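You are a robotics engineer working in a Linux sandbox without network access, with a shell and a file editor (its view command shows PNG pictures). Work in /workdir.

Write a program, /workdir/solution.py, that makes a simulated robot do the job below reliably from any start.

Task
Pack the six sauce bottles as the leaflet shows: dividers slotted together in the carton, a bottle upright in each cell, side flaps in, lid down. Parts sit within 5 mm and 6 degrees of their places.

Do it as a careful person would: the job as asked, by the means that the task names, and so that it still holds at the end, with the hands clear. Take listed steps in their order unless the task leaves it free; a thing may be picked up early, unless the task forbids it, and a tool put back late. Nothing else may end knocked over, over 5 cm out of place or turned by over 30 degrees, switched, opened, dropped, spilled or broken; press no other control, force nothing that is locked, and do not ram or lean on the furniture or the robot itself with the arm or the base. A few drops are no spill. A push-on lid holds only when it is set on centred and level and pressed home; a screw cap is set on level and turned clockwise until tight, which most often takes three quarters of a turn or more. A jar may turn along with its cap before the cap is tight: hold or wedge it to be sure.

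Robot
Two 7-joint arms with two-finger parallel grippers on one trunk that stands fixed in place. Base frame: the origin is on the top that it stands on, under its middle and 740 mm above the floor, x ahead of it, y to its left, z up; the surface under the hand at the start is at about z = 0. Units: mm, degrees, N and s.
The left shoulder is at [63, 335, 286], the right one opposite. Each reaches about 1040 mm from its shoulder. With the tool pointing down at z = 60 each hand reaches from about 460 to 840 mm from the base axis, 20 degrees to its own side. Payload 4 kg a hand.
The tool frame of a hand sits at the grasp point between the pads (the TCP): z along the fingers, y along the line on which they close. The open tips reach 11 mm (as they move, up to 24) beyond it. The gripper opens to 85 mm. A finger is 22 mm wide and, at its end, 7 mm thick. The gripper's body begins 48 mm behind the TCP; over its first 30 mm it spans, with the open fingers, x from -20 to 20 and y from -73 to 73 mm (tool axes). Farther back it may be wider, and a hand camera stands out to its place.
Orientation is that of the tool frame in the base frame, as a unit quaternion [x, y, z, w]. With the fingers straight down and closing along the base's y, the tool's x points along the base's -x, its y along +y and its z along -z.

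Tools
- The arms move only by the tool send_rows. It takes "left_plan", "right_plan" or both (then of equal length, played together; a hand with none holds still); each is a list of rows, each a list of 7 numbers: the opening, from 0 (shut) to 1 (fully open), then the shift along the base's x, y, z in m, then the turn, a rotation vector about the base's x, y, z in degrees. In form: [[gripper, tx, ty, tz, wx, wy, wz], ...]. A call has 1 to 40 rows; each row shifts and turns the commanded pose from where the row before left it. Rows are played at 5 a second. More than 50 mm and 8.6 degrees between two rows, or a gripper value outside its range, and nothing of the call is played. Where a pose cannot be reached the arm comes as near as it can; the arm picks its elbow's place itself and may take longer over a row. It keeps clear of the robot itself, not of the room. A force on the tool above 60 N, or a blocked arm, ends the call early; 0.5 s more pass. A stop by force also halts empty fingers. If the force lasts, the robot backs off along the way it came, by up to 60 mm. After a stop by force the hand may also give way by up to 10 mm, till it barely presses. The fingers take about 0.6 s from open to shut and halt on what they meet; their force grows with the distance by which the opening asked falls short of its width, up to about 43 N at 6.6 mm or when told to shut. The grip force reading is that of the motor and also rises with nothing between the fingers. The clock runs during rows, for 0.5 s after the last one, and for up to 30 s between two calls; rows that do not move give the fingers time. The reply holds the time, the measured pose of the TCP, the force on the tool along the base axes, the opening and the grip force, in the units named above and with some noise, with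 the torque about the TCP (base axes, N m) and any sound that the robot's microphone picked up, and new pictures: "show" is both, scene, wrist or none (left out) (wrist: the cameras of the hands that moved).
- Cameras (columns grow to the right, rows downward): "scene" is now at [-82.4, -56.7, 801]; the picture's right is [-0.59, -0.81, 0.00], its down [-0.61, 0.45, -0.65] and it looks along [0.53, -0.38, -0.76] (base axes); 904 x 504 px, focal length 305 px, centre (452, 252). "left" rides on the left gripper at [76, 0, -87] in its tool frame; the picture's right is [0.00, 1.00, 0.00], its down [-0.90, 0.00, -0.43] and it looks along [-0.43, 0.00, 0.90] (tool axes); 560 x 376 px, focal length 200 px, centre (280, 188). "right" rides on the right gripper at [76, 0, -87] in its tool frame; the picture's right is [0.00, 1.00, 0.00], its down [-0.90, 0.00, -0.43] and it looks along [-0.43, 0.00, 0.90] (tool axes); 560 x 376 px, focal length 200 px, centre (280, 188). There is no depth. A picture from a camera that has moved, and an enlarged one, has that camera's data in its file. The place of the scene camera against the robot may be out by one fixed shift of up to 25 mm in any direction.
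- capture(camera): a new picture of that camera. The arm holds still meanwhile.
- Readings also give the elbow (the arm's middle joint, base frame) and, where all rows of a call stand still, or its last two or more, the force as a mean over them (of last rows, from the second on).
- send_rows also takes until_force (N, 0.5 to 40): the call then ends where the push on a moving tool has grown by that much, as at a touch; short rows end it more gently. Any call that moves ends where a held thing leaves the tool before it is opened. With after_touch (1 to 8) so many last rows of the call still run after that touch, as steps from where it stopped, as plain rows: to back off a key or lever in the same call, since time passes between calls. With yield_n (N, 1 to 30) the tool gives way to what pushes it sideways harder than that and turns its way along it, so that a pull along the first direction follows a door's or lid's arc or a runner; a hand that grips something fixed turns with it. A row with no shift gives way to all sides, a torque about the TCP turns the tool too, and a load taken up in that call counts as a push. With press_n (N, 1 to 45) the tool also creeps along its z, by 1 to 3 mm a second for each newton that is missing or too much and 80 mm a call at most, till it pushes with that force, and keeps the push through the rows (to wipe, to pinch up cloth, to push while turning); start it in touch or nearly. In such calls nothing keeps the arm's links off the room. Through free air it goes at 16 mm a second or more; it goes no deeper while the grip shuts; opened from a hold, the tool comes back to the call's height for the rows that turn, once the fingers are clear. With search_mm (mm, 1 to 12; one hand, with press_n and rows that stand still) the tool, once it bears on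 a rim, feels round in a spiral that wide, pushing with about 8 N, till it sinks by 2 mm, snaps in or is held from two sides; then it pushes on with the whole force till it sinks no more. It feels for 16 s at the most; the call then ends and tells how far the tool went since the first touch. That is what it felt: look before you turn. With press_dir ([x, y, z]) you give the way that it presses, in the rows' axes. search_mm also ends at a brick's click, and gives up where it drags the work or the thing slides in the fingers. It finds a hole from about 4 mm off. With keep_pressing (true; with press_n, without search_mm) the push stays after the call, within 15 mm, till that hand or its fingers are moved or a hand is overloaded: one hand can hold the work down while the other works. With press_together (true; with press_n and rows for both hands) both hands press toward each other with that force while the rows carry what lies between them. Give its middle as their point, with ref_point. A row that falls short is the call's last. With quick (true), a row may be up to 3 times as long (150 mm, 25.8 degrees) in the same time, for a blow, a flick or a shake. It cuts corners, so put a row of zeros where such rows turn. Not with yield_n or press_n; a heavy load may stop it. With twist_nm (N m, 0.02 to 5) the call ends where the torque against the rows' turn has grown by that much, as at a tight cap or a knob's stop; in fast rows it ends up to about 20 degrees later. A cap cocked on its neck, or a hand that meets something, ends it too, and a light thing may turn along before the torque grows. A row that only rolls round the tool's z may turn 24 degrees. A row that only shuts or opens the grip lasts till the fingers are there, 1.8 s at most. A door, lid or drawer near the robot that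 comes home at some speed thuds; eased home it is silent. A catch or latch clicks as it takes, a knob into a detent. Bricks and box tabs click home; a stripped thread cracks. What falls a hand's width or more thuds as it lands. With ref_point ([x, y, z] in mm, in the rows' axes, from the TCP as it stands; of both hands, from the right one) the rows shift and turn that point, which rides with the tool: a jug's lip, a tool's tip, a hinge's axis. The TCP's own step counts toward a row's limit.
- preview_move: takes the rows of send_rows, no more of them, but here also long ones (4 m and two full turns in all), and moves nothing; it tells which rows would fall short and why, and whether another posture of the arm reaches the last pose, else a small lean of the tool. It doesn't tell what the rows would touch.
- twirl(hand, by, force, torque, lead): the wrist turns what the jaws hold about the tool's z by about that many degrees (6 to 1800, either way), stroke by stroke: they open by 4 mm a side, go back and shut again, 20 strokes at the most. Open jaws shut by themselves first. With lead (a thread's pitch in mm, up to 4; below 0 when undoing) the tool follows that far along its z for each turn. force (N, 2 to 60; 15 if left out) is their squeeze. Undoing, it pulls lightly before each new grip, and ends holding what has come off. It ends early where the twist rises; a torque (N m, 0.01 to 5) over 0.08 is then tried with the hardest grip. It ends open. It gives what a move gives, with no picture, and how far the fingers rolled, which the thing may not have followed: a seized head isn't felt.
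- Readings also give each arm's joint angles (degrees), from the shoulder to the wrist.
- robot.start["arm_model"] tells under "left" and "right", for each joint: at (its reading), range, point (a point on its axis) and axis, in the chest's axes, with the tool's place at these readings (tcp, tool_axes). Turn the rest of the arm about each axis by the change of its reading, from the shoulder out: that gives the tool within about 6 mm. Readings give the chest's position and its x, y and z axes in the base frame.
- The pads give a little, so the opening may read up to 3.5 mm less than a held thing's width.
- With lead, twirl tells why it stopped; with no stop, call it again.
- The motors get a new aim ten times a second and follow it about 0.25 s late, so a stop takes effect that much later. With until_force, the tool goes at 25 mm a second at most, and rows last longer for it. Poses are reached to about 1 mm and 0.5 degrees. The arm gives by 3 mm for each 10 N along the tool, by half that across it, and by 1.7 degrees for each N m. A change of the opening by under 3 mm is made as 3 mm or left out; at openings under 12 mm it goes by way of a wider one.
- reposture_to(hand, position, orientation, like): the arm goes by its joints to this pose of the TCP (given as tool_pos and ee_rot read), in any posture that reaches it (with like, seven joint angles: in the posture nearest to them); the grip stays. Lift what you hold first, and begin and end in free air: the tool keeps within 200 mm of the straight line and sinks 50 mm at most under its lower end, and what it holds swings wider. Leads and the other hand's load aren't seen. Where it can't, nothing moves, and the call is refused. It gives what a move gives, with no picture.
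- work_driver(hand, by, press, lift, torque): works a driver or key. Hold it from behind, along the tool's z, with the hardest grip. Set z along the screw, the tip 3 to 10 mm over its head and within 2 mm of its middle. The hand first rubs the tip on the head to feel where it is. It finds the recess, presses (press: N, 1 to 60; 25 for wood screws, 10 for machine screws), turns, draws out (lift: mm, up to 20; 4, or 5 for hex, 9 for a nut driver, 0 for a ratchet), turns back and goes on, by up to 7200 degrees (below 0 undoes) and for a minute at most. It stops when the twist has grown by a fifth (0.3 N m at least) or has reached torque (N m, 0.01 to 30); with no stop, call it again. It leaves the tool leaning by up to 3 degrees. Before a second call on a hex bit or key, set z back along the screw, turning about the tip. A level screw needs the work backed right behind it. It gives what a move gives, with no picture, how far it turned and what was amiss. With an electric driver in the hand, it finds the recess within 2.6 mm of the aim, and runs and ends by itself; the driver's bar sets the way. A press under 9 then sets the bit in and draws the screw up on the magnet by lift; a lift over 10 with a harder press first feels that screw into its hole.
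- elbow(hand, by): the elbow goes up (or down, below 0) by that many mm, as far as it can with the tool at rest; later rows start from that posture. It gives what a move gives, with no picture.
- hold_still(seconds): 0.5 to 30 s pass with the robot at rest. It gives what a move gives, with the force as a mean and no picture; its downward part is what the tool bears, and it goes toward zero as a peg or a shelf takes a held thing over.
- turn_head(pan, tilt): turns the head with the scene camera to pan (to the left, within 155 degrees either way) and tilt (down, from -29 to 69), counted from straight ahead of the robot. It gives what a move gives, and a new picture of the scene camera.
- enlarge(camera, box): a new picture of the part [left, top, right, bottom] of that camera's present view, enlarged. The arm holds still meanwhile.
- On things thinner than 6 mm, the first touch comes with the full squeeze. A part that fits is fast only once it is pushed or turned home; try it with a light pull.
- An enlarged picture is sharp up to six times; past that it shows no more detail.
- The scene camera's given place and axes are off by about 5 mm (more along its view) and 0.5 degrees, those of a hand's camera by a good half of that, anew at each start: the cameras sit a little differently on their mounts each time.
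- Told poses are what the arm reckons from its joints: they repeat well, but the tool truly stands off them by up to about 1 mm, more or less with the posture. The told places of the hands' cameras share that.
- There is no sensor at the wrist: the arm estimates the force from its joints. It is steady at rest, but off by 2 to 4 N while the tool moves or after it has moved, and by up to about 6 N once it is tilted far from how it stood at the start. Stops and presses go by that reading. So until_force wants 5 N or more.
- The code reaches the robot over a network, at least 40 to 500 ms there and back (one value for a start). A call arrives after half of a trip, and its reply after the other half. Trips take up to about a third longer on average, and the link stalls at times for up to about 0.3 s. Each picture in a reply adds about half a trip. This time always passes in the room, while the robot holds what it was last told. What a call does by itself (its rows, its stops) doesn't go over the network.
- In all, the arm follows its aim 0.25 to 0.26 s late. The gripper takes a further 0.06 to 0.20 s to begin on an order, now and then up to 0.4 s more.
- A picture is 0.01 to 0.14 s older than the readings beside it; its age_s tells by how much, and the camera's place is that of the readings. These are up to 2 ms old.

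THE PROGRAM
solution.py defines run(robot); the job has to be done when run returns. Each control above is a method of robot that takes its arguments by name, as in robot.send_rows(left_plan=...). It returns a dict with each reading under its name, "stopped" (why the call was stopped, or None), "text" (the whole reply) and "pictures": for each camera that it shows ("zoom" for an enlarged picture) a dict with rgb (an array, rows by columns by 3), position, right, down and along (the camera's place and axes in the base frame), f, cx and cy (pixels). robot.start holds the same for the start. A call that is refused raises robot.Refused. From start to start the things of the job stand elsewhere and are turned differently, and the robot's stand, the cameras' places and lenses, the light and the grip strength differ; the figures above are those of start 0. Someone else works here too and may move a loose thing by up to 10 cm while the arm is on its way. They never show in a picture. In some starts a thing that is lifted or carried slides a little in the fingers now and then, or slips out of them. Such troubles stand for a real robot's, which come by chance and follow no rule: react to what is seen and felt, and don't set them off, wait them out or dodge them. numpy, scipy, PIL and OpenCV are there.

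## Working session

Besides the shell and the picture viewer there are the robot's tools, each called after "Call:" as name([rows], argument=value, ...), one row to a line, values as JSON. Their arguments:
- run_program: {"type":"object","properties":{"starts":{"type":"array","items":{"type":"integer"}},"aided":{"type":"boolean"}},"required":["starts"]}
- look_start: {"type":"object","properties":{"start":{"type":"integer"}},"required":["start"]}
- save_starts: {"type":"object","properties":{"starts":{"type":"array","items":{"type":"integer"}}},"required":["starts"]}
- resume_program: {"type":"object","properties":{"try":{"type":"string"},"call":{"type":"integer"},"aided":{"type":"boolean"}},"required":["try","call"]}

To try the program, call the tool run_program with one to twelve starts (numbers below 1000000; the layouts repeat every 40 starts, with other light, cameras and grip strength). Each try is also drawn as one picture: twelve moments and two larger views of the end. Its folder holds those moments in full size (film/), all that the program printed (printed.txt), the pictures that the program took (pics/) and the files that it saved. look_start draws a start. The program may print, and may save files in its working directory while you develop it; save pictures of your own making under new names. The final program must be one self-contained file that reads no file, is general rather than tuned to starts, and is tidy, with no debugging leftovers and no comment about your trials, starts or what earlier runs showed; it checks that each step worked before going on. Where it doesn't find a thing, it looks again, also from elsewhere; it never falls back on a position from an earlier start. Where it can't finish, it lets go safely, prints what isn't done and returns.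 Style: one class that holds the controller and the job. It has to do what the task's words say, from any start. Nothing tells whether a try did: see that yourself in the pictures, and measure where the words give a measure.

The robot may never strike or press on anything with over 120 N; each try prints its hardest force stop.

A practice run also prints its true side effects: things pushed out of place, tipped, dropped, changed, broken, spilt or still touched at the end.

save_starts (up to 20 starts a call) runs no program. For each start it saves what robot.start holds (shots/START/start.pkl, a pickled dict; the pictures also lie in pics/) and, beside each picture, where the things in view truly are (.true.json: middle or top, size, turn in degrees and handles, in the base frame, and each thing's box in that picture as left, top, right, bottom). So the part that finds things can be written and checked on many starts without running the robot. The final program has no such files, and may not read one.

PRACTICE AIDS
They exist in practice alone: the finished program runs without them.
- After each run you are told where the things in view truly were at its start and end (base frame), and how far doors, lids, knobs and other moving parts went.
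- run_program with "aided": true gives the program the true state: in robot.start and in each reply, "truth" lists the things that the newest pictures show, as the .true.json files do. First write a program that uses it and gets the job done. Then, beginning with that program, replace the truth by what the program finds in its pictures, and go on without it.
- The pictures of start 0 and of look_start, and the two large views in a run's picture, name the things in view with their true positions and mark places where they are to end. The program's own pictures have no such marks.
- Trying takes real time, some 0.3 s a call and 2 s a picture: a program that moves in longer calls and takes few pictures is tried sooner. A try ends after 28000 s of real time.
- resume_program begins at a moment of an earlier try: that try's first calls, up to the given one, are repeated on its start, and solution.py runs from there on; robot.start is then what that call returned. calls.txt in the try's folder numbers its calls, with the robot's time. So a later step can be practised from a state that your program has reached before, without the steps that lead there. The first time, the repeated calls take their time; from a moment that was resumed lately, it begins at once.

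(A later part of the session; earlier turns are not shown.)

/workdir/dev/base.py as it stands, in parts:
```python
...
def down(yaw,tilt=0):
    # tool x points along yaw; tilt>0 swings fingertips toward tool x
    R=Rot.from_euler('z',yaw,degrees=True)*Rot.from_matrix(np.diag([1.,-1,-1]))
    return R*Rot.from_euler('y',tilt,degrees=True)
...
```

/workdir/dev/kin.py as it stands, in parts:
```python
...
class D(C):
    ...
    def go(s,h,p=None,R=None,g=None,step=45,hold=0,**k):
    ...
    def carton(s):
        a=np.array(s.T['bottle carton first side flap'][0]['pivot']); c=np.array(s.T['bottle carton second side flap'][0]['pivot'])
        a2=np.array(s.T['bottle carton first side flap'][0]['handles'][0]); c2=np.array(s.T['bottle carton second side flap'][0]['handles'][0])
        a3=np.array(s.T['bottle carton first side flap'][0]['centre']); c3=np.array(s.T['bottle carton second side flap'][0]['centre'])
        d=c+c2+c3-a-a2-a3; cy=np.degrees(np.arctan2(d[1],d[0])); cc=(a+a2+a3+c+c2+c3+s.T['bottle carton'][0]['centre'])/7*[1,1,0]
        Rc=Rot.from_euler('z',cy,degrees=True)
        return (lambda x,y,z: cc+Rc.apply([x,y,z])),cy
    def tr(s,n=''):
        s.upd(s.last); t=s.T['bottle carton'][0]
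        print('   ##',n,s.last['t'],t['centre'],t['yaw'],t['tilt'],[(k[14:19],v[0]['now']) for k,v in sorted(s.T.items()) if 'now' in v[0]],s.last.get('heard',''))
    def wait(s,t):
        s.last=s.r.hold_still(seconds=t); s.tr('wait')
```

Call:
resume_program(try="runs/012_start35", call=205, aided=true)

```text
start 35: the program ran to its end; ended at 396 s after 27 calls; force stops 0; side effects: none; picture: runs/013_start35/film.png
truly, at the start (base frame, mm): bottle carton middle [311.0, -386.0, 57.0], turned -107.0 degrees; long divider middle [481.0, -743.0, 50.0], turned -155.0 degrees; short divider middle [462.0, -702.0, 50.0], turned -155.0 degrees; short divider middle [443.0, -662.0, 50.0], turned -155.0 degrees; sauce bottle middle [491.0, -556.0, 52.0], turned -103.0 degrees; sauce bottle middle [398.0, -176.0, 52.0], turned -86.0 degrees; sauce bottle middle [222.0, -52.0, 52.0], turned 149.0 degrees; sauce bottle middle [305.0, -217.0, 52.0], turned -156.0 degrees; sauce bottle middle [200.0, -198.0, 52.0], turned -19.0 degrees; sauce bottle middle [530.0, -67.0, 52.0], turned -37.0 degrees; leaflet middle [63.0, -675.0, 133.0], turned 83.0 degrees; bottle carton second side flap middle [282.0, -479.0, 132.0], turned to 118.0 degrees (shut 0.0, open 170.0); bottle carton first side flap middle [340.0, -293.0, 132.0], turned to 118.0 degrees (shut 0.0, open 170.0); bottle carton lid middle [388.0, -409.0, 169.0], turned to 112.0 degrees (shut 0.0, open 170.0); divider rest middle [462.0, -702.0, 12.0], turned 115.0 degrees; orange t-shirt middle [340.0, 186.0, 28.0], its own corners (two of the hem, then the upper outer ends) [[403.0, 168.0, 2.0], [374.0, 255.0, 2.0], [344.0, 282.0, 1.0], [384.0, 104.0, 1.0]], the middle of its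 top edge [240.0, 207.0, 2.0], 20% lying open
truly, at the end (base frame, mm): bottle carton middle [312.0, -389.0, 57.0], turned -108.0 degrees; long divider middle [312.0, -388.0, 45.0], turned 72.0 degrees; short divider middle [321.0, -361.0, 45.0], turned -18.0 degrees; short divider middle [303.0, -415.0, 45.0], turned -18.0 degrees; sauce bottle middle [359.0, -343.0, 55.0], turned 131.0 degrees; sauce bottle middle [320.0, -453.0, 55.0], turned 6.0 degrees; sauce bottle middle [341.0, -399.0, 55.0], turned -79.0 degrees; sauce bottle middle [286.0, -380.0, 55.0], turned 113.0 degrees; sauce bottle middle [266.0, -434.0, 55.0], turned 10.0 degrees; sauce bottle middle [304.0, -324.0, 55.0], turned -174.0 degrees; bottle carton lid middle [317.0, -390.0, 140.0], turned to 24.6 degrees (shut 0.0, open 170.0); bottle carton first side flap middle [345.0, -289.0, 126.0], turned to 144.1 degrees (shut 0.0, open 170.0); bottle carton second side flap middle [279.0, -488.0, 126.0], turned to 144.1 degrees (shut 0.0, open 170.0); leaflet middle [63.0, -675.0, 133.0], turned 83.0 degrees; orange t-shirt middle [340.0, 186.0, 28.0], its own corners (two of the hem, then the upper outer ends) [[403.0, 168.0, 2.0], [374.0, 255.0, 2.0], [344.0, 282.0, 1.0], [384.0, 104.0, 1.0]], the middle of its top edge [240.0, 207.0, 2.0], 20% lying open; divider rest middle [462.0, -702.0, 12.0], turned 115.0 degrees
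truly, parts that move: bottle carton second side flap turns from 0 (shut) to 170 (open) degrees: 118 at the start, 118 to 170 on the way, 144.1 at the end; bottle carton first side flap turns from 0 (shut) to 170 (open) degrees: 118 at the start, 118 to 170 on the way, 144.1 at the end; bottle carton lid turns from 0 (shut) to 170 (open) degrees: 112 at the start, -0 to 112.1 on the way, 24.6 at the end
F [-0.7, -0.5, -1.3] w 0.0 20.2 t 368.2  
go r [ 382.6 -330.2  134. ] err [0.7 0.8 6.6] [0.  0.2 0. ] F [-2.4, 0.3, 18.3] w 0.0 14.9 t 369.9  [('heard', 'thud')]
go r [ 337.  -473.1  134. ] err [4.  4.7 6.6] [ 0.4 -0.2  0.1] F [4.6, 8.4, 16.7] w 0.0 14.5 t 374.3  
go r [ 337.  -473.1  194. ] err [0.9 1.5 0.1] [0.  0.2 0. ] F [-0.2, 0.0, -1.0] w 0.0 20.4 t 376.1  
   ## after wipe 376.1 [312.0, -389.0, 57.0] -108.0 0 [('first', 143.9), ('lid', 24.8), ('secon', 143.9)] 
go r [ 305.7 -386.5  205.4] err [ 0.4  1.8 -0.5] [-0.2  0.3  0. ] F [0.5, 0.1, -2.4] w 0.0 20.4 t 377.3  
go r [ 282.6 -378.8  141.5] err [1.2 1.1 0. ] [0.1 0.3 0. ] F [0.8, -0.3, 1.1] w 0.0 15.3 t 378.9  [('heard', 'thud')]
go r [ 305.7 -386.5  205.4] err [1.2 1.7 0.5] [0.  0.2 0. ] F [-0.8, 0.8, -0.4] w 0.0 20.4 t 380.6  
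   ## cycle 380.6 [312.0, -389.0, 57.0] -108.0 0 [('first', 144.1), ('lid', 24.7), ('secon', 144.1)] 
go r [ 282.6 -378.8  141.5] err [1.  1.7 0.3] [0.1 0.3 0. ] F [1.3, -1.2, -0.6] w 0.0 14.8 t 382.1  [('heard', 'thud')]
go r [ 305.7 -386.5  205.4] err [ 1.3  1.4 -0.1] [0.1 0.3 0. ] F [-0.1, 0.6, -1.2] w 0.0 19.8 t 383.7  
   ## cycle 383.7 [312.0, -389.0, 57.0] -108.0 0 [('first', 144.1), ('lid', 24.7), ('secon', 144.1)] 
go r [ 282.6 -378.8  141.5] err [1.1 1.5 0.2] [0.1 0.3 0.1] F [0.3, -1.6, 1.0] w 0.0 15.0 t 385.3  [('heard', 'thud')]
go r [ 305.7 -386.5  205.4] err [1.3 2.  0.3] [0.  0.2 0. ] F [-0.1, 1.7, -1.5] w 0.0 20.5 t 386.9  
   ## cycle 386.9 [312.0, -389.0, 57.0] -108.0 0 [('first', 144.1), ('lid', 24.7), ('secon', 144.1)] 
go r [ 282.6 -378.8  141.5] err [ 1.   0.9 -0.2] [0.1 0.3 0.1] F [0.6, 0.3, 1.4] w 0.0 14.9 t 388.4  
go r [ 305.7 -386.5  205.4] err [0.8 0.9 0.4] [0.  0.2 0. ] F [-0.4, 0.3, -2.0] w 0.0 19.9 t 390.0  
   ## cycle 390.0 [312.0, -389.0, 57.0] -108.0 0 [('first', 144.1), ('lid', 24.7), ('secon', 144.1)] 
go r [ 282.6 -378.8  141.5] err [ 1.   0.7 -0.1] [0.1 0.3 0. ] F [0.6, -0.6, 0.2] w 0.0 15.6 t 391.6  [('heard', 'thud')]
go r [ 305.7 -386.5  205.4] err [1.1 1.1 0.1] [0.  0.2 0. ] F [-1.1, 0.2, -0.8] w 0.0 20.4 t 393.1  
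   ## cycle 393.1 [312.0, -389.0, 57.0] -108.0 0 [('first', 144.1), ('lid', 24.7), ('secon', 144.1)] 
go r [ 282.6 -378.8  141.5] err [1.2 1.  0.2] [0.1 0.3 0. ] F [0.8, 0.0, 1.9] w 0.0 15.7 t 394.7  [('heard', 'thud')]
go r [ 305.7 -386.5  205.4] err [1.5 1.4 0.6] [0.  0.2 0. ] F [-0.5, 0.2, -0.9] w 0.0 20.2 t 396.3  
   ## cycle 396.3 [312.0, -389.0, 57.0] -108.0 0 [('first', 144.1), ('lid', 24.6), ('secon', 144.1)]
```

```bash
cd /workdir; cat runs/013*/printed.txt | sed 's/\.0\b//g' | cut -c1-170 | head -22
```

```text
   ## a [('bottle', [310, -386, 57], -108, 0)] [('lid', 25.8), ('secon', 143), ('first', 143)] 0
go r [ 304.  -383.8  205.4] err [ 0.5  0.  -0.6] [0.2 0.4 0. ] F [0.6, 1.7, -1.2] w 0 20.1 t 351.1  
go r [ 280.8 -376.4  141.5] err [0.2 0.3 0.1] [0.1 0.3 0. ] F [0.1, -1.9, -0.7] w 0 15.9 t 353.1  [('heard', 'thud')]
go r [ 280.8 -376.4  125.5] err [ 0.3  0.3 14.9] [0.  0.1 0. ] F [-8.2, 1.1, 42.8] w 0 15.4 t 354.8  
   ## press front 354.8 [310, -386, 57] -108 0 [('first', 170), ('lid', -0), ('secon', 170)] 
go r [ 304.  -383.8  205.4] err [ 0.9  0.  -0.3] [0.  0.2 0. ] F [-0.4, -1.1, 0] w 0 19.9 t 356.6  
   ## after front press 356.6 [311, -386, 57] -108 0 [('first', 143.6), ('lid', 25.1), ('secon', 143.6)] 
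go r [ 280.8 -376.4  141.5] err [ 0.6  1.  -0.2] [ 0.2  0.3 -0.1] F [0, -1.1, 0.8] w 0 14.6 t 358.6  [('heard', 'thud')]
go r [ 359.8 -401.7  143. ] err [1.1 1.  0. ] [0.1 0.3 0. ] F [-1.5, -0.8, 0.6] w 0 14.9 t 360.9  
go r [ 359.8 -401.7  126. ] err [ 1.2  1.  14.2] [0.  0.2 0. ] F [-9.2, 1.8, 33.8] w 0 14.7 t 362.7  [('heard', 'thud')]
   ## crease 362.7 [311, -386, 57] -108 0 [('first', 170), ('lid', 0.1), ('secon', 170)] thud
   ## wait 365.2 [312, -386, 57] -108 0 [('first', 170), ('lid', 0.1), ('secon', 170)] 
go r [ 359.8 -401.7  194. ] err [ 0.7  0.9 -0.4] [0.  0.2 0. ] F [-1.1, 0, -0.9] w 0 20.2 t 367.2  
   ## after crease 367.2 [312, -386, 57] -108 0 [('first', 143.9), ('lid', 24.8), ('secon', 143.9)] 
go r [ 382.6 -330.2  164. ] err [ 0.8  1.1 -0.2] [-0.2  0.5  0.1] F [-0.7, -0.5, -1.3] w 0 20.2 t 368.2  
go r [ 382.6 -330.2  134. ] err [0.7 0.8 6.6] [0.  0.2 0. ] F [-2.4, 0.3, 18.3] w 0 14.9 t 369.9  [('heard', 'thud')]
go r [ 337.  -473.1  134. ] err [4.  4.7 6.6] [ 0.4 -0.2  0.1] F [4.6, 8.4, 16.7] w 0 14.5 t 374.3  
go r [ 337.  -473.1  194. ] err [0.9 1.5 0.1] [0.  0.2 0. ] F [-0.2, 0, -1] w 0 20.4 t 376.1  
   ## after wipe 376.1 [312, -389, 57] -108 0 [('first', 143.9), ('lid', 24.8), ('secon', 143.9)] 
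go r [ 305.7 -386.5  205.4] err [ 0.4  1.8 -0.5] [-0.2  0.3  0. ] F [0.5, 0.1, -2.4] w 0 20.4 t 377.3  
go r [ 282.6 -378.8  141.5] err [1.2 1.1 0. ] [0.1 0.3 0. ] F [0.8, -0.3, 1.1] w 0 15.3 t 378.9  [('heard', 'thud')]
go r [ 305.7 -386.5  205.4] err [1.2 1.7 0.5] [0.  0.2 0. ] F [-0.8, 0.8, -0.4] w 0 20.4 t 380.6  
```

```bash
cd /workdir; cat dev/base.py dev/kin.py - > solution.py <<'E'
def run(robot):
    b=D(robot); h='right'
    Z=lambda z:np.array([0,0,z])
    W,cy=b.carton(); b.g[h]=0
    def P(a,r=100):
        t=np.radians(a); return W(0,58-r*np.cos(t)+1.5*np.sin(t)+11,116+r*np.sin(t)+1.5*np.cos(t)+24)
    b.go(h,W(0,135,330),down(cy+90),g=0); b.go(h,W(0,135,205+24))
    for a in (110,90,86,84,83,82,81):
        b.go(h,P(a),step=5); b.tr('lid%d'%a)
    for i in range(4): b.wait(5)
    for i in range(12):
        a=b.T['bottle carton lid'][0]['now']-4.5
        W,cy=b.carton()
        b.go(h,P(a),step=5); b.wait(4)
E
```

```text
(no output)
```

Call:
resume_program(try="runs/011_start35", call=268, aided=true)

```text
start 35: the program ran to its end; ended at 560 s after 37 calls; force stops 0; side effects: glass carton lid is still touched; picture: runs/014_start35/film.png
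truly, at the start (base frame, mm): bottle carton middle [311.0, -386.0, 57.0], turned -107.0 degrees; long divider middle [481.0, -743.0, 50.0], turned -155.0 degrees; short divider middle [462.0, -702.0, 50.0], turned -155.0 degrees; short divider middle [443.0, -662.0, 50.0], turned -155.0 degrees; sauce bottle middle [491.0, -556.0, 52.0], turned -103.0 degrees; sauce bottle middle [398.0, -176.0, 52.0], turned -86.0 degrees; sauce bottle middle [222.0, -52.0, 52.0], turned 149.0 degrees; sauce bottle middle [305.0, -217.0, 52.0], turned -156.0 degrees; sauce bottle middle [200.0, -198.0, 52.0], turned -19.0 degrees; sauce bottle middle [530.0, -67.0, 52.0], turned -37.0 degrees; leaflet middle [63.0, -675.0, 133.0], turned 83.0 degrees; bottle carton second side flap middle [282.0, -479.0, 132.0], turned to 118.0 degrees (shut 0.0, open 170.0); bottle carton first side flap middle [340.0, -293.0, 132.0], turned to 118.0 degrees (shut 0.0, open 170.0); bottle carton lid middle [388.0, -409.0, 169.0], turned to 112.0 degrees (shut 0.0, open 170.0); divider rest middle [462.0, -702.0, 12.0], turned 115.0 degrees; orange t-shirt middle [340.0, 186.0, 28.0], its own corners (two of the hem, then the upper outer ends) [[403.0, 168.0, 2.0], [374.0, 255.0, 2.0], [344.0, 282.0, 1.0], [384.0, 104.0, 1.0]], the middle of its top edge [240.0, 207.0, 2.0], 20% lying open
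truly, at the end (base frame, mm): bottle carton middle [291.0, -380.0, 57.0], turned -108.0 degrees; long divider middle [291.0, -380.0, 45.0], turned 72.0 degrees; short divider middle [300.0, -353.0, 45.0], turned -18.0 degrees; short divider middle [282.0, -407.0, 45.0], turned -18.0 degrees; sauce bottle middle [300.0, -445.0, 55.0], turned 6.0 degrees; sauce bottle middle [320.0, -390.0, 55.0], turned -79.0 degrees; sauce bottle middle [266.0, -372.0, 55.0], turned 113.0 degrees; sauce bottle middle [246.0, -426.0, 55.0], turned 10.0 degrees; bottle carton lid middle [317.0, -388.0, 165.0], turned to 57.7 degrees (shut 0.0, open 170.0); bottle carton second side flap middle [271.0, -441.0, 115.0], turned to 6.0 degrees (shut 0.0, open 170.0); bottle carton first side flap middle [311.0, -318.0, 115.0], turned to 6.0 degrees (shut 0.0, open 170.0); leaflet middle [63.0, -675.0, 133.0], turned 83.0 degrees; orange t-shirt middle [340.0, 186.0, 28.0], its own corners (two of the hem, then the upper outer ends) [[403.0, 168.0, 2.0], [374.0, 255.0, 2.0], [344.0, 282.0, 1.0], [384.0, 104.0, 1.0]], the middle of its top edge [240.0, 207.0, 2.0], 20% lying open; divider rest middle [462.0, -702.0, 12.0], turned 115.0 degrees; folded orange t-shirt middle [365.0, 565.0, 31.0], turned 91.0 degrees
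truly, parts that move: bottle carton second side flap turns from 0 (shut) to 170 (open) degrees: 118 at the start, 0.4 to 118 on the way, 6 at the end; bottle carton first side flap turns from 0 (shut) to 170 (open) degrees: 118 at the start, -0 to 118 on the way, 6 at the end; bottle carton lid turns from 0 (shut) to 170 (open) degrees: 112 at the start, 57.6 to 112.5 on the way, 57.7 at the end
rst', 32.5), ('lid', 84.3), ('secon', 32.7)] 
go r [ 356.4 -400.   238.7] err [ 2.8 -1.   1.6] [-0.3 -0.4  0. ] F [6.1, -3.0, 1.5] w 0.0 15.3 t 496.1  
   ## wait 500.7 [304.0, -383.0, 57.0] -108.0 1 [('first', 31.3), ('lid', 83.7), ('secon', 31.7)] 
go r [ 352.7 -398.8  238.5] err [ 3.6 -0.9  1.5] [-0.2 -0.4  0.1] F [5.6, -1.0, 2.1] w 0.0 15.4 t 501.4  
   ## wait 506.0 [302.0, -383.0, 58.0] -108.0 1 [('first', 29.7), ('lid', 83.3), ('secon', 30.5)] 
go r [ 349.5 -398.1  238.4] err [ 3.9 -0.9  1.8] [-0.2 -0.4  0.1] F [5.4, -2.2, 2.4] w 0.0 15.1 t 506.8  
   ## wait 511.3 [299.0, -382.0, 58.0] -108.0 1 [('first', 27.9), ('lid', 82.9), ('secon', 29.0)] 
go r [ 346.4 -397.3  238.3] err [ 3.8 -1.1  1.6] [-0.2 -0.4  0.1] F [5.6, -2.8, 2.8] w 0.0 15.5 t 512.1  
   ## wait 516.7 [297.0, -382.0, 58.0] -108.0 1 [('first', 26.0), ('lid', 82.5), ('secon', 27.2)] 
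go r [ 343.7 -396.7  238.1] err [ 3.7 -0.9  1.7] [-0.2 -0.5  0.1] F [4.8, -3.4, 3.1] w 0.0 15.5 t 517.4  
   ## wait 522.0 [295.0, -381.0, 58.0] -108.0 1 [('first', 23.8), ('lid', 81.6), ('secon', 24.8)] 
go r [ 340.4 -395.8  237.8] err [ 3.2 -0.7  1.9] [-0.2 -0.4  0.1] F [5.4, -1.1, 1.5] w 0.0 15.3 t 522.8  
   ## wait 527.3 [294.0, -381.0, 58.0] -108.0 1 [('first', 20.8), ('lid', 80.3), ('secon', 21.2)] 
go r [ 336.9 -394.7  237.3] err [ 3.4 -1.   1.2] [-0.2 -0.4  0. ] F [5.9, -2.7, 1.8] w 0.0 14.8 t 528.1  
   ## wait 532.7 [292.0, -380.0, 57.0] -108.0 0 [('first', 16.5), ('lid', 77.6), ('secon', 16.5)] 
go r [ 331.5 -393.1  236.1] err [ 2.8 -0.7  1. ] [-0.2 -0.3  0. ] F [4.4, -2.5, 1.2] w 0.0 15.6 t 533.6  
   ## wait 538.2 [292.0, -380.0, 57.0] -108.0 0 [('first', 11.6), ('lid', 73.7), ('secon', 11.6)] 
go r [ 324.9 -390.7  234. ] err [ 1.7 -0.5 -0.1] [-0.1 -0.1  0. ] F [2.8, -2.5, 0.5] w 0.0 15.4 t 539.2  
   ## wait 543.7 [292.0, -380.0, 57.0] -108.0 0 [('first', 9.3), ('lid', 69.7), ('secon', 9.3)] 
go r [ 318.6 -388.6  231.4] err [ 0.8 -0.4 -0.4] [-0.1 -0.1  0.1] F [1.5, -0.7, 0.5] w 0.0 14.9 t 544.7  
   ## wait 549.3 [291.0, -380.0, 57.0] -108.0 0 [('first', 7.8), ('lid', 65.6), ('secon', 7.8)] 
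go r [ 312.4 -386.5  228.3] err [ 1.2 -0.2 -0.6] [-0.1  0.   0. ] F [1.0, -1.2, -0.7] w 0.0 16.3 t 550.2  
   ## wait 554.8 [291.0, -380.0, 57.0] -108.0 0 [('first', 6.8), ('lid', 61.6), ('secon', 6.8)] 
go r [ 306.6 -384.7  224.8] err [ 1.  -0.4 -0.6] [-0.1  0.   0. ] F [0.5, -0.7, -0.5] w 0.0 19.8 t 555.8  
   ## wait 560.3 [291.0, -380.0, 57.0] -108.0 0 [('first', 6.0), ('lid', 57.7), ('secon', 6.0)]
```

```bash
cd /workdir; cat runs/014*/printed.txt | sed 's/\.0\b//g' | cut -c1-170 | head -22
```

```text
go r [ 439.4 -427.   330. ] err [-0.7  0.3 -0.3] [0. 0. 0.] F [-0.3, -1.8, -2] w 0 20.3 t 462.9  
go r [ 439.4 -427.   229. ] err [ 0.5 -0.3  0.3] [-0.1  0.   0. ] F [-1.2, 0.8, -0.9] w 0 20.1 t 464.8  
go r [ 410.5 -417.7  233.5] err [ 0.5  0.2 -0.4] [0.  0.  0.1] F [0, -0.3, -0.3] w 0 20.5 t 466.8  
   ## lid110 466.8 [311, -386, 57] -108 0 [('first', 36), ('lid', 107), ('secon', 36.5)] 
go r [ 378.  -407.3  240. ] err [ 0.8  0.3 -0.5] [0.  0.  0.1] F [0.9, -1.2, -0.5] w 0 17.3 t 468.8  
   ## lid90 468.8 [311, -386, 57] -108 0 [('first', 36), ('lid', 90.2), ('secon', 36.5)] 
go r [ 371.4 -405.2  239.9] err [ 1.   0.5 -0.6] [-0.1  0.   0.1] F [0.1, -1.4, -0.5] w 0 20.6 t 469.8  
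   ## lid86 469.8 [311, -386, 57] -108 0 [('first', 36), ('lid', 86.4), ('secon', 36.5)] 
go r [ 368.  -404.2  239.6] err [ 1.  -0.2 -0.2] [-0.  -0.1  0. ] F [2.5, -0.8, -0.9] w 0 15.1 t 470.5  
   ## lid84 470.5 [311, -386, 57] -108 0 [('first', 36), ('lid', 84.8), ('secon', 36.5)] 
go r [ 366.4 -403.6  239.4] err [ 1.9 -0.5  0.2] [-0.1 -0.3  0. ] F [4.2, -1.4, -0.7] w 0 15.3 t 471.3  
   ## lid83 471.3 [311, -386, 57] -108 0 [('first', 35.9), ('lid', 84.6), ('secon', 36.4)] 
go r [ 364.7 -403.1  239.2] err [ 2.5 -0.7  0.6] [-0.1 -0.2  0. ] F [4.1, -2.4, -0.2] w 0 14.7 t 472.1  
   ## lid82 472.1 [310, -386, 57] -108 0 [('first', 35.8), ('lid', 84.5), ('secon', 36.3)] 
go r [ 363.1 -402.6  239. ] err [ 2.9 -0.7  1.1] [-0.2 -0.3  0. ] F [6.1, -2.5, 1.7] w 0 15 t 472.9  
   ## lid81 472.9 [310, -385, 57] -108 0 [('first', 35.7), ('lid', 84.4), ('secon', 36.2)] 
   ## wait 478.4 [308, -385, 57] -108 0 [('first', 34.9), ('lid', 84.3), ('secon', 35.3)] 
   ## wait 484 [307, -385, 57] -108 0 [('first', 33.9), ('lid', 84.3), ('secon', 34.3)] 
   ## wait 489.5 [306, -384, 57] -108 0 [('first', 33.1), ('lid', 84.3), ('secon', 33.4)] 
   ## wait 495.1 [306, -384, 57] -108 0 [('first', 32.5), ('lid', 84.3), ('secon', 32.7)] 
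go r [ 356.4 -400.   238.7] err [ 2.8 -1.   1.6] [-0.3 -0.4  0. ] F [6.1, -3, 1.5] w 0 15.3 t 496.1  
   ## wait 500.7 [304, -383, 57] -108 1 [('first', 31.3), ('lid', 83.7), ('secon', 31.7)] 
```

```bash
cd /workdir && ls && ls runs dev && cat dev/base.py dev/kin.py && echo ------- && tail -n 70 solution.py
```

```text
dev
pics
runs
shots
solution.py
start0
dev:
base.py
kin.py
m0.png
m12.png
m18.png
m24.png
m30.png
m36.png
m6.png
mont.py
o.png
o2.png
o3.png
sheet.py
t.py
tab.py

runs:
002_start1
004_start0
005_start4
006_start35
007_start35
008_start35
009_start35
010_start35
011_start35
012_start35
013_start35
014_start35
import numpy as np, pickle, cv2, time
from scipy.spatial.transform import Rotation as Rot
def unit(v):
    v=np.asarray(v,float); return v/np.linalg.norm(v)
def down(yaw,tilt=0):
    # tool x points along yaw; tilt>0 swings fingertips toward tool x
    R=Rot.from_euler('z',yaw,degrees=True)*Rot.from_matrix(np.diag([1.,-1,-1]))
    return R*Rot.from_euler('y',tilt,degrees=True)
class B:
    def __init__(s,robot):
        s.r=robot; s.last=robot.start; s.g={h:min(1,robot.start[h+'_width']/85) for h in('left','right')}; s.n=0
    def pose(s,h): return np.array(s.last[h+'_tool_pos']),Rot.from_quat(s.last[h+'_ee_rot'])
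    def go(s,h,p=None,R=None,g=None,step=45,hold=0,**k):
        p0,R0=s.pose(h)
        p=p0 if p is None else np.array(p,float); R=R0 if R is None else R
        if g is not None: s.g[h]=g
        w=(R*R0.inv()).as_rotvec(degrees=True); d=p-p0
        n=int(max(1,np.ceil(np.linalg.norm(d)/step),np.ceil(np.linalg.norm(w)/8)))
        rows=[[s.g[h],*(d/n/1000),*(w/n)]]*n+[[s.g[h],0,0,0,0,0,0]]*hold
        rows=[[float(x) for x in r] for r in rows]
        for i in range(0,len(rows),40):
            s.last=s.r.send_rows(**{h+'_plan':rows[i:i+40]},**k)
            if s.last['stopped']: break
        L=s.last
        print('go',h,np.round(p,1),'->',L[h+'_tool_pos'],'rerr %.1f'%np.degrees((s.pose(h)[1]*R.inv()).magnitude()),'F',L[h+'_wrist_force'],'w',L[h+'_width'],L[h+'_gripper_force'],'q',L[h+'_joint angles'],'t',L['t'],L['stopped'],[ (k,v) for k,v in L.items() if k not in s.r.start and "allow" not in k])
        return L
    def look(s,h,target,yaw,pitch,dist):
        # camera looks horizontally toward yaw, pitch below the horizon
        R=down(yaw+180,-(90-pitch-25.4))
        al=R.apply([-.43,0,.903]); c=np.array(target)-dist*al
        return c-R.apply([76,0,-87]),R
    def snap(s,cam,name,box=None):
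        r=s.r.capture(camera=cam) if box is None else s.r.enlarge(camera=cam,box=box)
        p=list(r['pictures'].values())[0]
        cv2.imwrite(name+'.png',p['rgb'][:,:,::-1]); pickle.dump(r,open(name+'.pkl','wb'))
        return r
class Arm:
    def __init__(s,m,chest):
        s.q0=np.radians(m['at']); s.lim=np.radians(m['range'])
        s.pt=np.array(m['point'])+chest; s.ax=np.array([unit(a) for a in m['axis']])
        s.tcp=np.array(m['tcp'])+chest; s.R0=Rot.from_matrix(np.array(m['tool_axes']).T).as_matrix()
    def fk(s,q):
        Rs=Rot.from_rotvec(s.ax*(q-s.q0)[:,None]).as_matrix()
        R=np.eye(3); t=np.zeros(3); P=np.zeros((7,3)); A=np.zeros((7,3))
        for i in range(7):
            P[i]=R@s.pt[i]+t; A[i]=R@s.ax[i]
            t=t+R@(s.pt[i]-Rs[i]@s.pt[i]); R=R@Rs[i]
        return R@s.tcp+t,R@s.R0,P,A
    def ik(s,p,R,q,fix=2):
        q=q.copy()
        for it in range(60):
            x,M,P,A=s.fk(q)
            e=np.r_[(p-x)/300,Rot.from_matrix(R@M.T).as_rotvec()]
            if np.abs(e).max()<1e-4: return q
            J=np.vstack([np.cross(A,x-P).T/300,A.T]); J[:,fix]=0
            d=J.T@np.linalg.solve(J@J.T+1e-4*np.eye(6),e)
            q+=d*min(1,.4/np.abs(d).max())
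        return None
class C(B):
    def __init__(s,robot):
        B.__init__(s,robot); st=robot.start
        if 'arm_model' not in st: st={'arm_model': {'left': {'at': [32.2, 31.75, -39.38, 61.47, 19.45, 92.86, 113.91], 'range': [[-175.0, 175.0], [-126.0, 126.0], [-175.0, 175.0], [2.0, 145.0], [-175.0, 175.0], [-117.0, 117.0], [-175.0, 175.0]], 'point': [[60.0, 330.0, -128.3], [62.9, 334.5, 0.0], [159.9, 281.0, 178.9], [248.1, 219.6, 360.0], [326.8, 26.9, 372.3], [369.4, -69.9, 377.5], [369.0, -69.9, 210.0]], 'axis': [[0.0, 0.0, -1.0], [0.5329, 0.8462, 0.0], [0.4452, -0.2804, 0.8504], [0.8685, 0.3664, -0.3339], [0.4042, -0.9134, 0.0489], [0.9145, 0.4046, -0.0014], [-0.0017, 0.0003, -1.0]], 'slides': [False, False, False, False, False, False, False], 'tcp': [368.7, -69.9, 68.0], 'tool_axes': [[-1.0, 0.0007, 0.0017], [0.0007, 1.0, 0.0003], [-0.0017, 0.0003, -1.0]]}, 'right': {'at': [-51.56, 4.71, 22.06, 91.53, -1.8, 84.09, -106.34], 'range': [[-175.0, 175.0], [-126.0, 126.0], [-175.0, 175.0], [2.0, 145.0], [-175.0, 175.0], [-117.0, 117.0], [-175.0, 175.0]], 'point': [[60.0, -330.0, -128.3], [55.8, -333.3, 0.0], [61.5, -350.8, 209.7], [78.4, -362.6, 419.2], [142.6, -559.8, 397.6], [172.3, -660.9, 386.7], [172.5, -660.9, 219.3]], 'axis': [[0.0, 0.0, 1.0], [0.7832, 0.6217, 0.0], [-0.0511, 0.0643, -0.9966], [0.9586, 0.2831, -0.0309], [-0.2787, 0.9549, 0.1026], [0.96, 0.2801, 0.0004], [-0.0005, 0.0002, 1.0]], 'slides': [False, False, False, False, False, False, False], 'tcp': [172.6, -660.9, 77.2], 'tool_axes': [[-1.0, 0.0012, -0.0005], [0.0012, 1.0, -0.0002], [0.0005, -0.0002, -1.0]]}}, 'chest position': [-0.1, -0.2, 285.6]}
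        s.arm={h:Arm(st['arm_model'][h],np.array(st['chest position'])) for h in('left','right')}
        s.T={}; s.upd(robot.start)
    def upd(s,r):
        new={}
        for t in r.get('truth',[]): new.setdefault(t['name'],[]).append(t)
        s.T.update(new)
    def solve(s,h,p,R):
        a=s.arm[h]; sg=1 if h=='right' else -1
        w=np.array(p)-R.apply([0,0,309.5])-a.pt[0]; az=np.arctan2(w[1],w[0]); x=R.apply([1,0,0])
        q7=(np.arctan2(x[1],x[0])-az+np.pi)%(2*np.pi)-np.pi
        q=a.ik(np.array(p,float),R.as_matrix(),np.array([sg*az,.3,0,1.6,0,1.24,sg*q7]))
        if q is None: return None
        q=(q+np.pi)%(2*np.pi)-np.pi
        return np.degrees(q)
    def jump(s,h,p,R):
        q=s.solve(h,p,R)
        try:
            s.last=L=s.r.reposture_to(hand=h,position=[float(v) for v in p],orientation=R.as_quat().tolist(),like=q.tolist())
            print('jump',np.round(p,1),np.round(q),'->',L[h+'_tool_pos'],L[h+'_joint angles'],L['t'],L['stopped'])
        except s.r.Refused as e: print('refused',np.round(p),np.round(q),e)
class D(C):
    def __init__(s,robot):
        C.__init__(s,robot); s.cmd={h:s.pose(h) for h in('left','right')}; s.t0=time.time()
    def jump(s,h,p,R):
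        C.jump(s,h,p,R); s.cmd[h]=(np.array(p,float),R)
    def go(s,h,p=None,R=None,g=None,step=45,hold=0,**k):
        p0,R0=s.cmd[h]
        p=p0 if p is None else np.array(p,float); R=R0 if R is None else R
        if g is not None: s.g[h]=g
        w=(R*R0.inv()).as_rotvec(degrees=True); d=p-p0
        n=int(max(1,np.ceil(np.linalg.norm(d)/step),np.ceil(np.linalg.norm(w)/8)))
        rows=[[s.g[h],*(d/n/1000),*(w/n)]]*n+[[s.g[h],0,0,0,0,0,0]]*hold
        rows=[[float(x) for x in r] for r in rows]
        s.cmd[h]=(p,R)
        for i in range(0,len(rows),40):
            s.last=s.r.send_rows(**{h+'_plan':rows[i:i+40]},**k)
            if s.last['stopped'] or 'out of reach' in s.last['text']: s.cmd[h]=s.pose(h); break
        L=s.last
        print('go',h[0],np.round(p,1),'err',np.round(L[h+'_tool_pos']-p,1),np.round((s.pose(h)[1]*R.inv()).as_rotvec(degrees=True),1),'F',L[h+'_wrist_force'],'w',L[h+'_width'],L[h+'_gripper_force'],'t',L['t'],L['stopped'] or '',[ (k,v) for k,v in L.items() if k not in s.r.start and not any(a in k for a in('allow','mean f','stop'))] or '')
        return L
    def st(s,n,cam='right',names=('bottle carton',)):
        r=s.snap(cam,'s%02d_%s'%(s.n,n)); s.n+=1; s.upd(r)
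        print('   ##',n,[(t['name'][:6],t['centre'],t['yaw'],t['tilt']) for k in names for t in s.T[k]],[(k[14:19],v[0]['now']) for k,v in s.T.items() if 'now' in v[0]],round(time.time()-s.t0))
    def carton(s):
        a=np.array(s.T['bottle carton first side flap'][0]['pivot']); c=np.array(s.T['bottle carton second side flap'][0]['pivot'])
        a2=np.array(s.T['bottle carton first side flap'][0]['handles'][0]); c2=np.array(s.T['bottle carton second side flap'][0]['handles'][0])
        a3=np.array(s.T['bottle carton first side flap'][0]['centre']); c3=np.array(s.T['bottle carton second side flap'][0]['centre'])
        d=c+c2+c3-a-a2-a3; cy=np.degrees(np.arctan2(d[1],d[0])); cc=(a+a2+a3+c+c2+c3+s.T['bottle carton'][0]['centre'])/7*[1,1,0]
        Rc=Rot.from_euler('z',cy,degrees=True)
        return (lambda x,y,z: cc+Rc.apply([x,y,z])),cy
    def tr(s,n=''):
        s.upd(s.last); t=s.T['bottle carton'][0]
        print('   ##',n,s.last['t'],t['centre'],t['yaw'],t['tilt'],[(k[14:19],v[0]['now']) for k,v in sorted(s.T.items()) if 'now' in v[0]],s.last.get('heard',''))
    def wait(s,t):
        s.last=s.r.hold_still(seconds=t); s.tr('wait')
-------
        if 'arm_model' not in st: st={'arm_model': {'left': {'at': [32.2, 31.75, -39.38, 61.47, 19.45, 92.86, 113.91], 'range': [[-175.0, 175.0], [-126.0, 126.0], [-175.0, 175.0], [2.0, 145.0], [-175.0, 175.0], [-117.0, 117.0], [-175.0, 175.0]], 'point': [[60.0, 330.0, -128.3], [62.9, 334.5, 0.0], [159.9, 281.0, 178.9], [248.1, 219.6, 360.0], [326.8, 26.9, 372.3], [369.4, -69.9, 377.5], [369.0, -69.9, 210.0]], 'axis': [[0.0, 0.0, -1.0], [0.5329, 0.8462, 0.0], [0.4452, -0.2804, 0.8504], [0.8685, 0.3664, -0.3339], [0.4042, -0.9134, 0.0489], [0.9145, 0.4046, -0.0014], [-0.0017, 0.0003, -1.0]], 'slides': [False, False, False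, False, False, False, False], 'tcp': [368.7, -69.9, 68.0], 'tool_axes': [[-1.0, 0.0007, 0.0017], [0.0007, 1.0, 0.0003], [-0.0017, 0.0003, -1.0]]}, 'right': {'at': [-51.56, 4.71, 22.06, 91.53, -1.8, 84.09, -106.34], 'range': [[-175.0, 175.0], [-126.0, 126.0], [-175.0, 175.0], [2.0, 145.0], [-175.0, 175.0], [-117.0, 117.0], [-175.0, 175.0]], 'point': [[60.0, -330.0, -128.3], [55.8, -333.3, 0.0], [61.5, -350.8, 209.7], [78.4, -362.6, 419.2], [142.6, -559.8, 397.6], [172.3, -660.9, 386.7], [172.5, -660.9, 219.3]], 'axis': [[0.0, 0.0, 1.0], [0.7832, 0.6217, 0.0], [-0.0511, 0.0643, -0.9966], [0.9586, 0.2831, -0.0309], [-0.2787, 0.9549, 0.1026], [0.96, 0.2801, 0.0004], [-0.0005, 0.0002, 1.0]], 'slides': [False, False, False, False, False, False, False], 'tcp': [172.6, -660.9, 77.2], 'tool_axes': [[-1.0, 0.0012, -0.0005], [0.0012, 1.0, -0.0002], [0.0005, -0.0002, -1.0]]}}, 'chest position': [-0.1, -0.2, 285.6]}
        s.arm={h:Arm(st['arm_model'][h],np.array(st['chest position'])) for h in('left','right')}
        s.T={}; s.upd(robot.start)
    def upd(s,r):
        new={}
        for t in r.get('truth',[]): new.setdefault(t['name'],[]).append(t)
        s.T.update(new)
    def solve(s,h,p,R):
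        a=s.arm[h]; sg=1 if h=='right' else -1
        w=np.array(p)-R.apply([0,0,309.5])-a.pt[0]; az=np.arctan2(w[1],w[0]); x=R.apply([1,0,0])
        q7=(np.arctan2(x[1],x[0])-az+np.pi)%(2*np.pi)-np.pi
        q=a.ik(np.array(p,float),R.as_matrix(),np.array([sg*az,.3,0,1.6,0,1.24,sg*q7]))
        if q is None: return None
        q=(q+np.pi)%(2*np.pi)-np.pi
        return np.degrees(q)
    def jump(s,h,p,R):
        q=s.solve(h,p,R)
        try:
            s.last=L=s.r.reposture_to(hand=h,position=[float(v) for v in p],orientation=R.as_quat().tolist(),like=q.tolist())
            print('jump',np.round(p,1),np.round(q),'->',L[h+'_tool_pos'],L[h+'_joint angles'],L['t'],L['stopped'])
        except s.r.Refused as e: print('refused',np.round(p),np.round(q),e)
class D(C):
    def __init__(s,robot):
        C.__init__(s,robot); s.cmd={h:s.pose(h) for h in('left','right')}; s.t0=time.time()
    def jump(s,h,p,R):
        C.jump(s,h,p,R); s.cmd[h]=(np.array(p,float),R)
    def go(s,h,p=None,R=None,g=None,step=45,hold=0,**k):
        p0,R0=s.cmd[h]
        p=p0 if p is None else np.array(p,float); R=R0 if R is None else R
        if g is not None: s.g[h]=g
        w=(R*R0.inv()).as_rotvec(degrees=True); d=p-p0
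        n=int(max(1,np.ceil(np.linalg.norm(d)/step),np.ceil(np.linalg.norm(w)/8)))
        rows=[[s.g[h],*(d/n/1000),*(w/n)]]*n+[[s.g[h],0,0,0,0,0,0]]*hold
        rows=[[float(x) for x in r] for r in rows]
        s.cmd[h]=(p,R)
        for i in range(0,len(rows),40):
            s.last=s.r.send_rows(**{h+'_plan':rows[i:i+40]},**k)
            if s.last['stopped'] or 'out of reach' in s.last['text']: s.cmd[h]=s.pose(h); break
        L=s.last
        print('go',h[0],np.round(p,1),'err',np.round(L[h+'_tool_pos']-p,1),np.round((s.pose(h)[1]*R.inv()).as_rotvec(degrees=True),1),'F',L[h+'_wrist_force'],'w',L[h+'_width'],L[h+'_gripper_force'],'t',L['t'],L['stopped'] or '',[ (k,v) for k,v in L.items() if k not in s.r.start and not any(a in k for a in('allow','mean f','stop'))] or '')
        return L
    def st(s,n,cam='right',names=('bottle carton',)):
        r=s.snap(cam,'s%02d_%s'%(s.n,n)); s.n+=1; s.upd(r)
        print('   ##',n,[(t['name'][:6],t['centre'],t['yaw'],t['tilt']) for k in names for t in s.T[k]],[(k[14:19],v[0]['now']) for k,v in s.T.items() if 'now' in v[0]],round(time.time()-s.t0))
    def carton(s):
        a=np.array(s.T['bottle carton first side flap'][0]['pivot']); c=np.array(s.T['bottle carton second side flap'][0]['pivot'])
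        a2=np.array(s.T['bottle carton first side flap'][0]['handles'][0]); c2=np.array(s.T['bottle carton second side flap'][0]['handles'][0])
        a3=np.array(s.T['bottle carton first side flap'][0]['centre']); c3=np.array(s.T['bottle carton second side flap'][0]['centre'])
        d=c+c2+c3-a-a2-a3; cy=np.degrees(np.arctan2(d[1],d[0])); cc=(a+a2+a3+c+c2+c3+s.T['bottle carton'][0]['centre'])/7*[1,1,0]
        Rc=Rot.from_euler('z',cy,degrees=True)
        return (lambda x,y,z: cc+Rc.apply([x,y,z])),cy
    def tr(s,n=''):
        s.upd(s.last); t=s.T['bottle carton'][0]
        print('   ##',n,s.last['t'],t['centre'],t['yaw'],t['tilt'],[(k[14:19],v[0]['now']) for k,v in sorted(s.T.items()) if 'now' in v[0]],s.last.get('heard',''))
    def wait(s,t):
        s.last=s.r.hold_still(seconds=t); s.tr('wait')
def run(robot):
    b=D(robot); h='right'
    Z=lambda z:np.array([0,0,z])
    W,cy=b.carton(); b.g[h]=0
    def P(a,r=100):
        t=np.radians(a); return W(0,58-r*np.cos(t)+1.5*np.sin(t)+11,116+r*np.sin(t)+1.5*np.cos(t)+24)
    b.go(h,W(0,135,330),down(cy+90),g=0); b.go(h,W(0,135,205+24))
    for a in (110,90,86,84,83,82,81):
        b.go(h,P(a),step=5); b.tr('lid%d'%a)
    for i in range(4): b.wait(5)
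    for i in range(12):
        a=b.T['bottle carton lid'][0]['now']-4.5
        W,cy=b.carton()
        b.go(h,P(a),step=5); b.wait(4)
```

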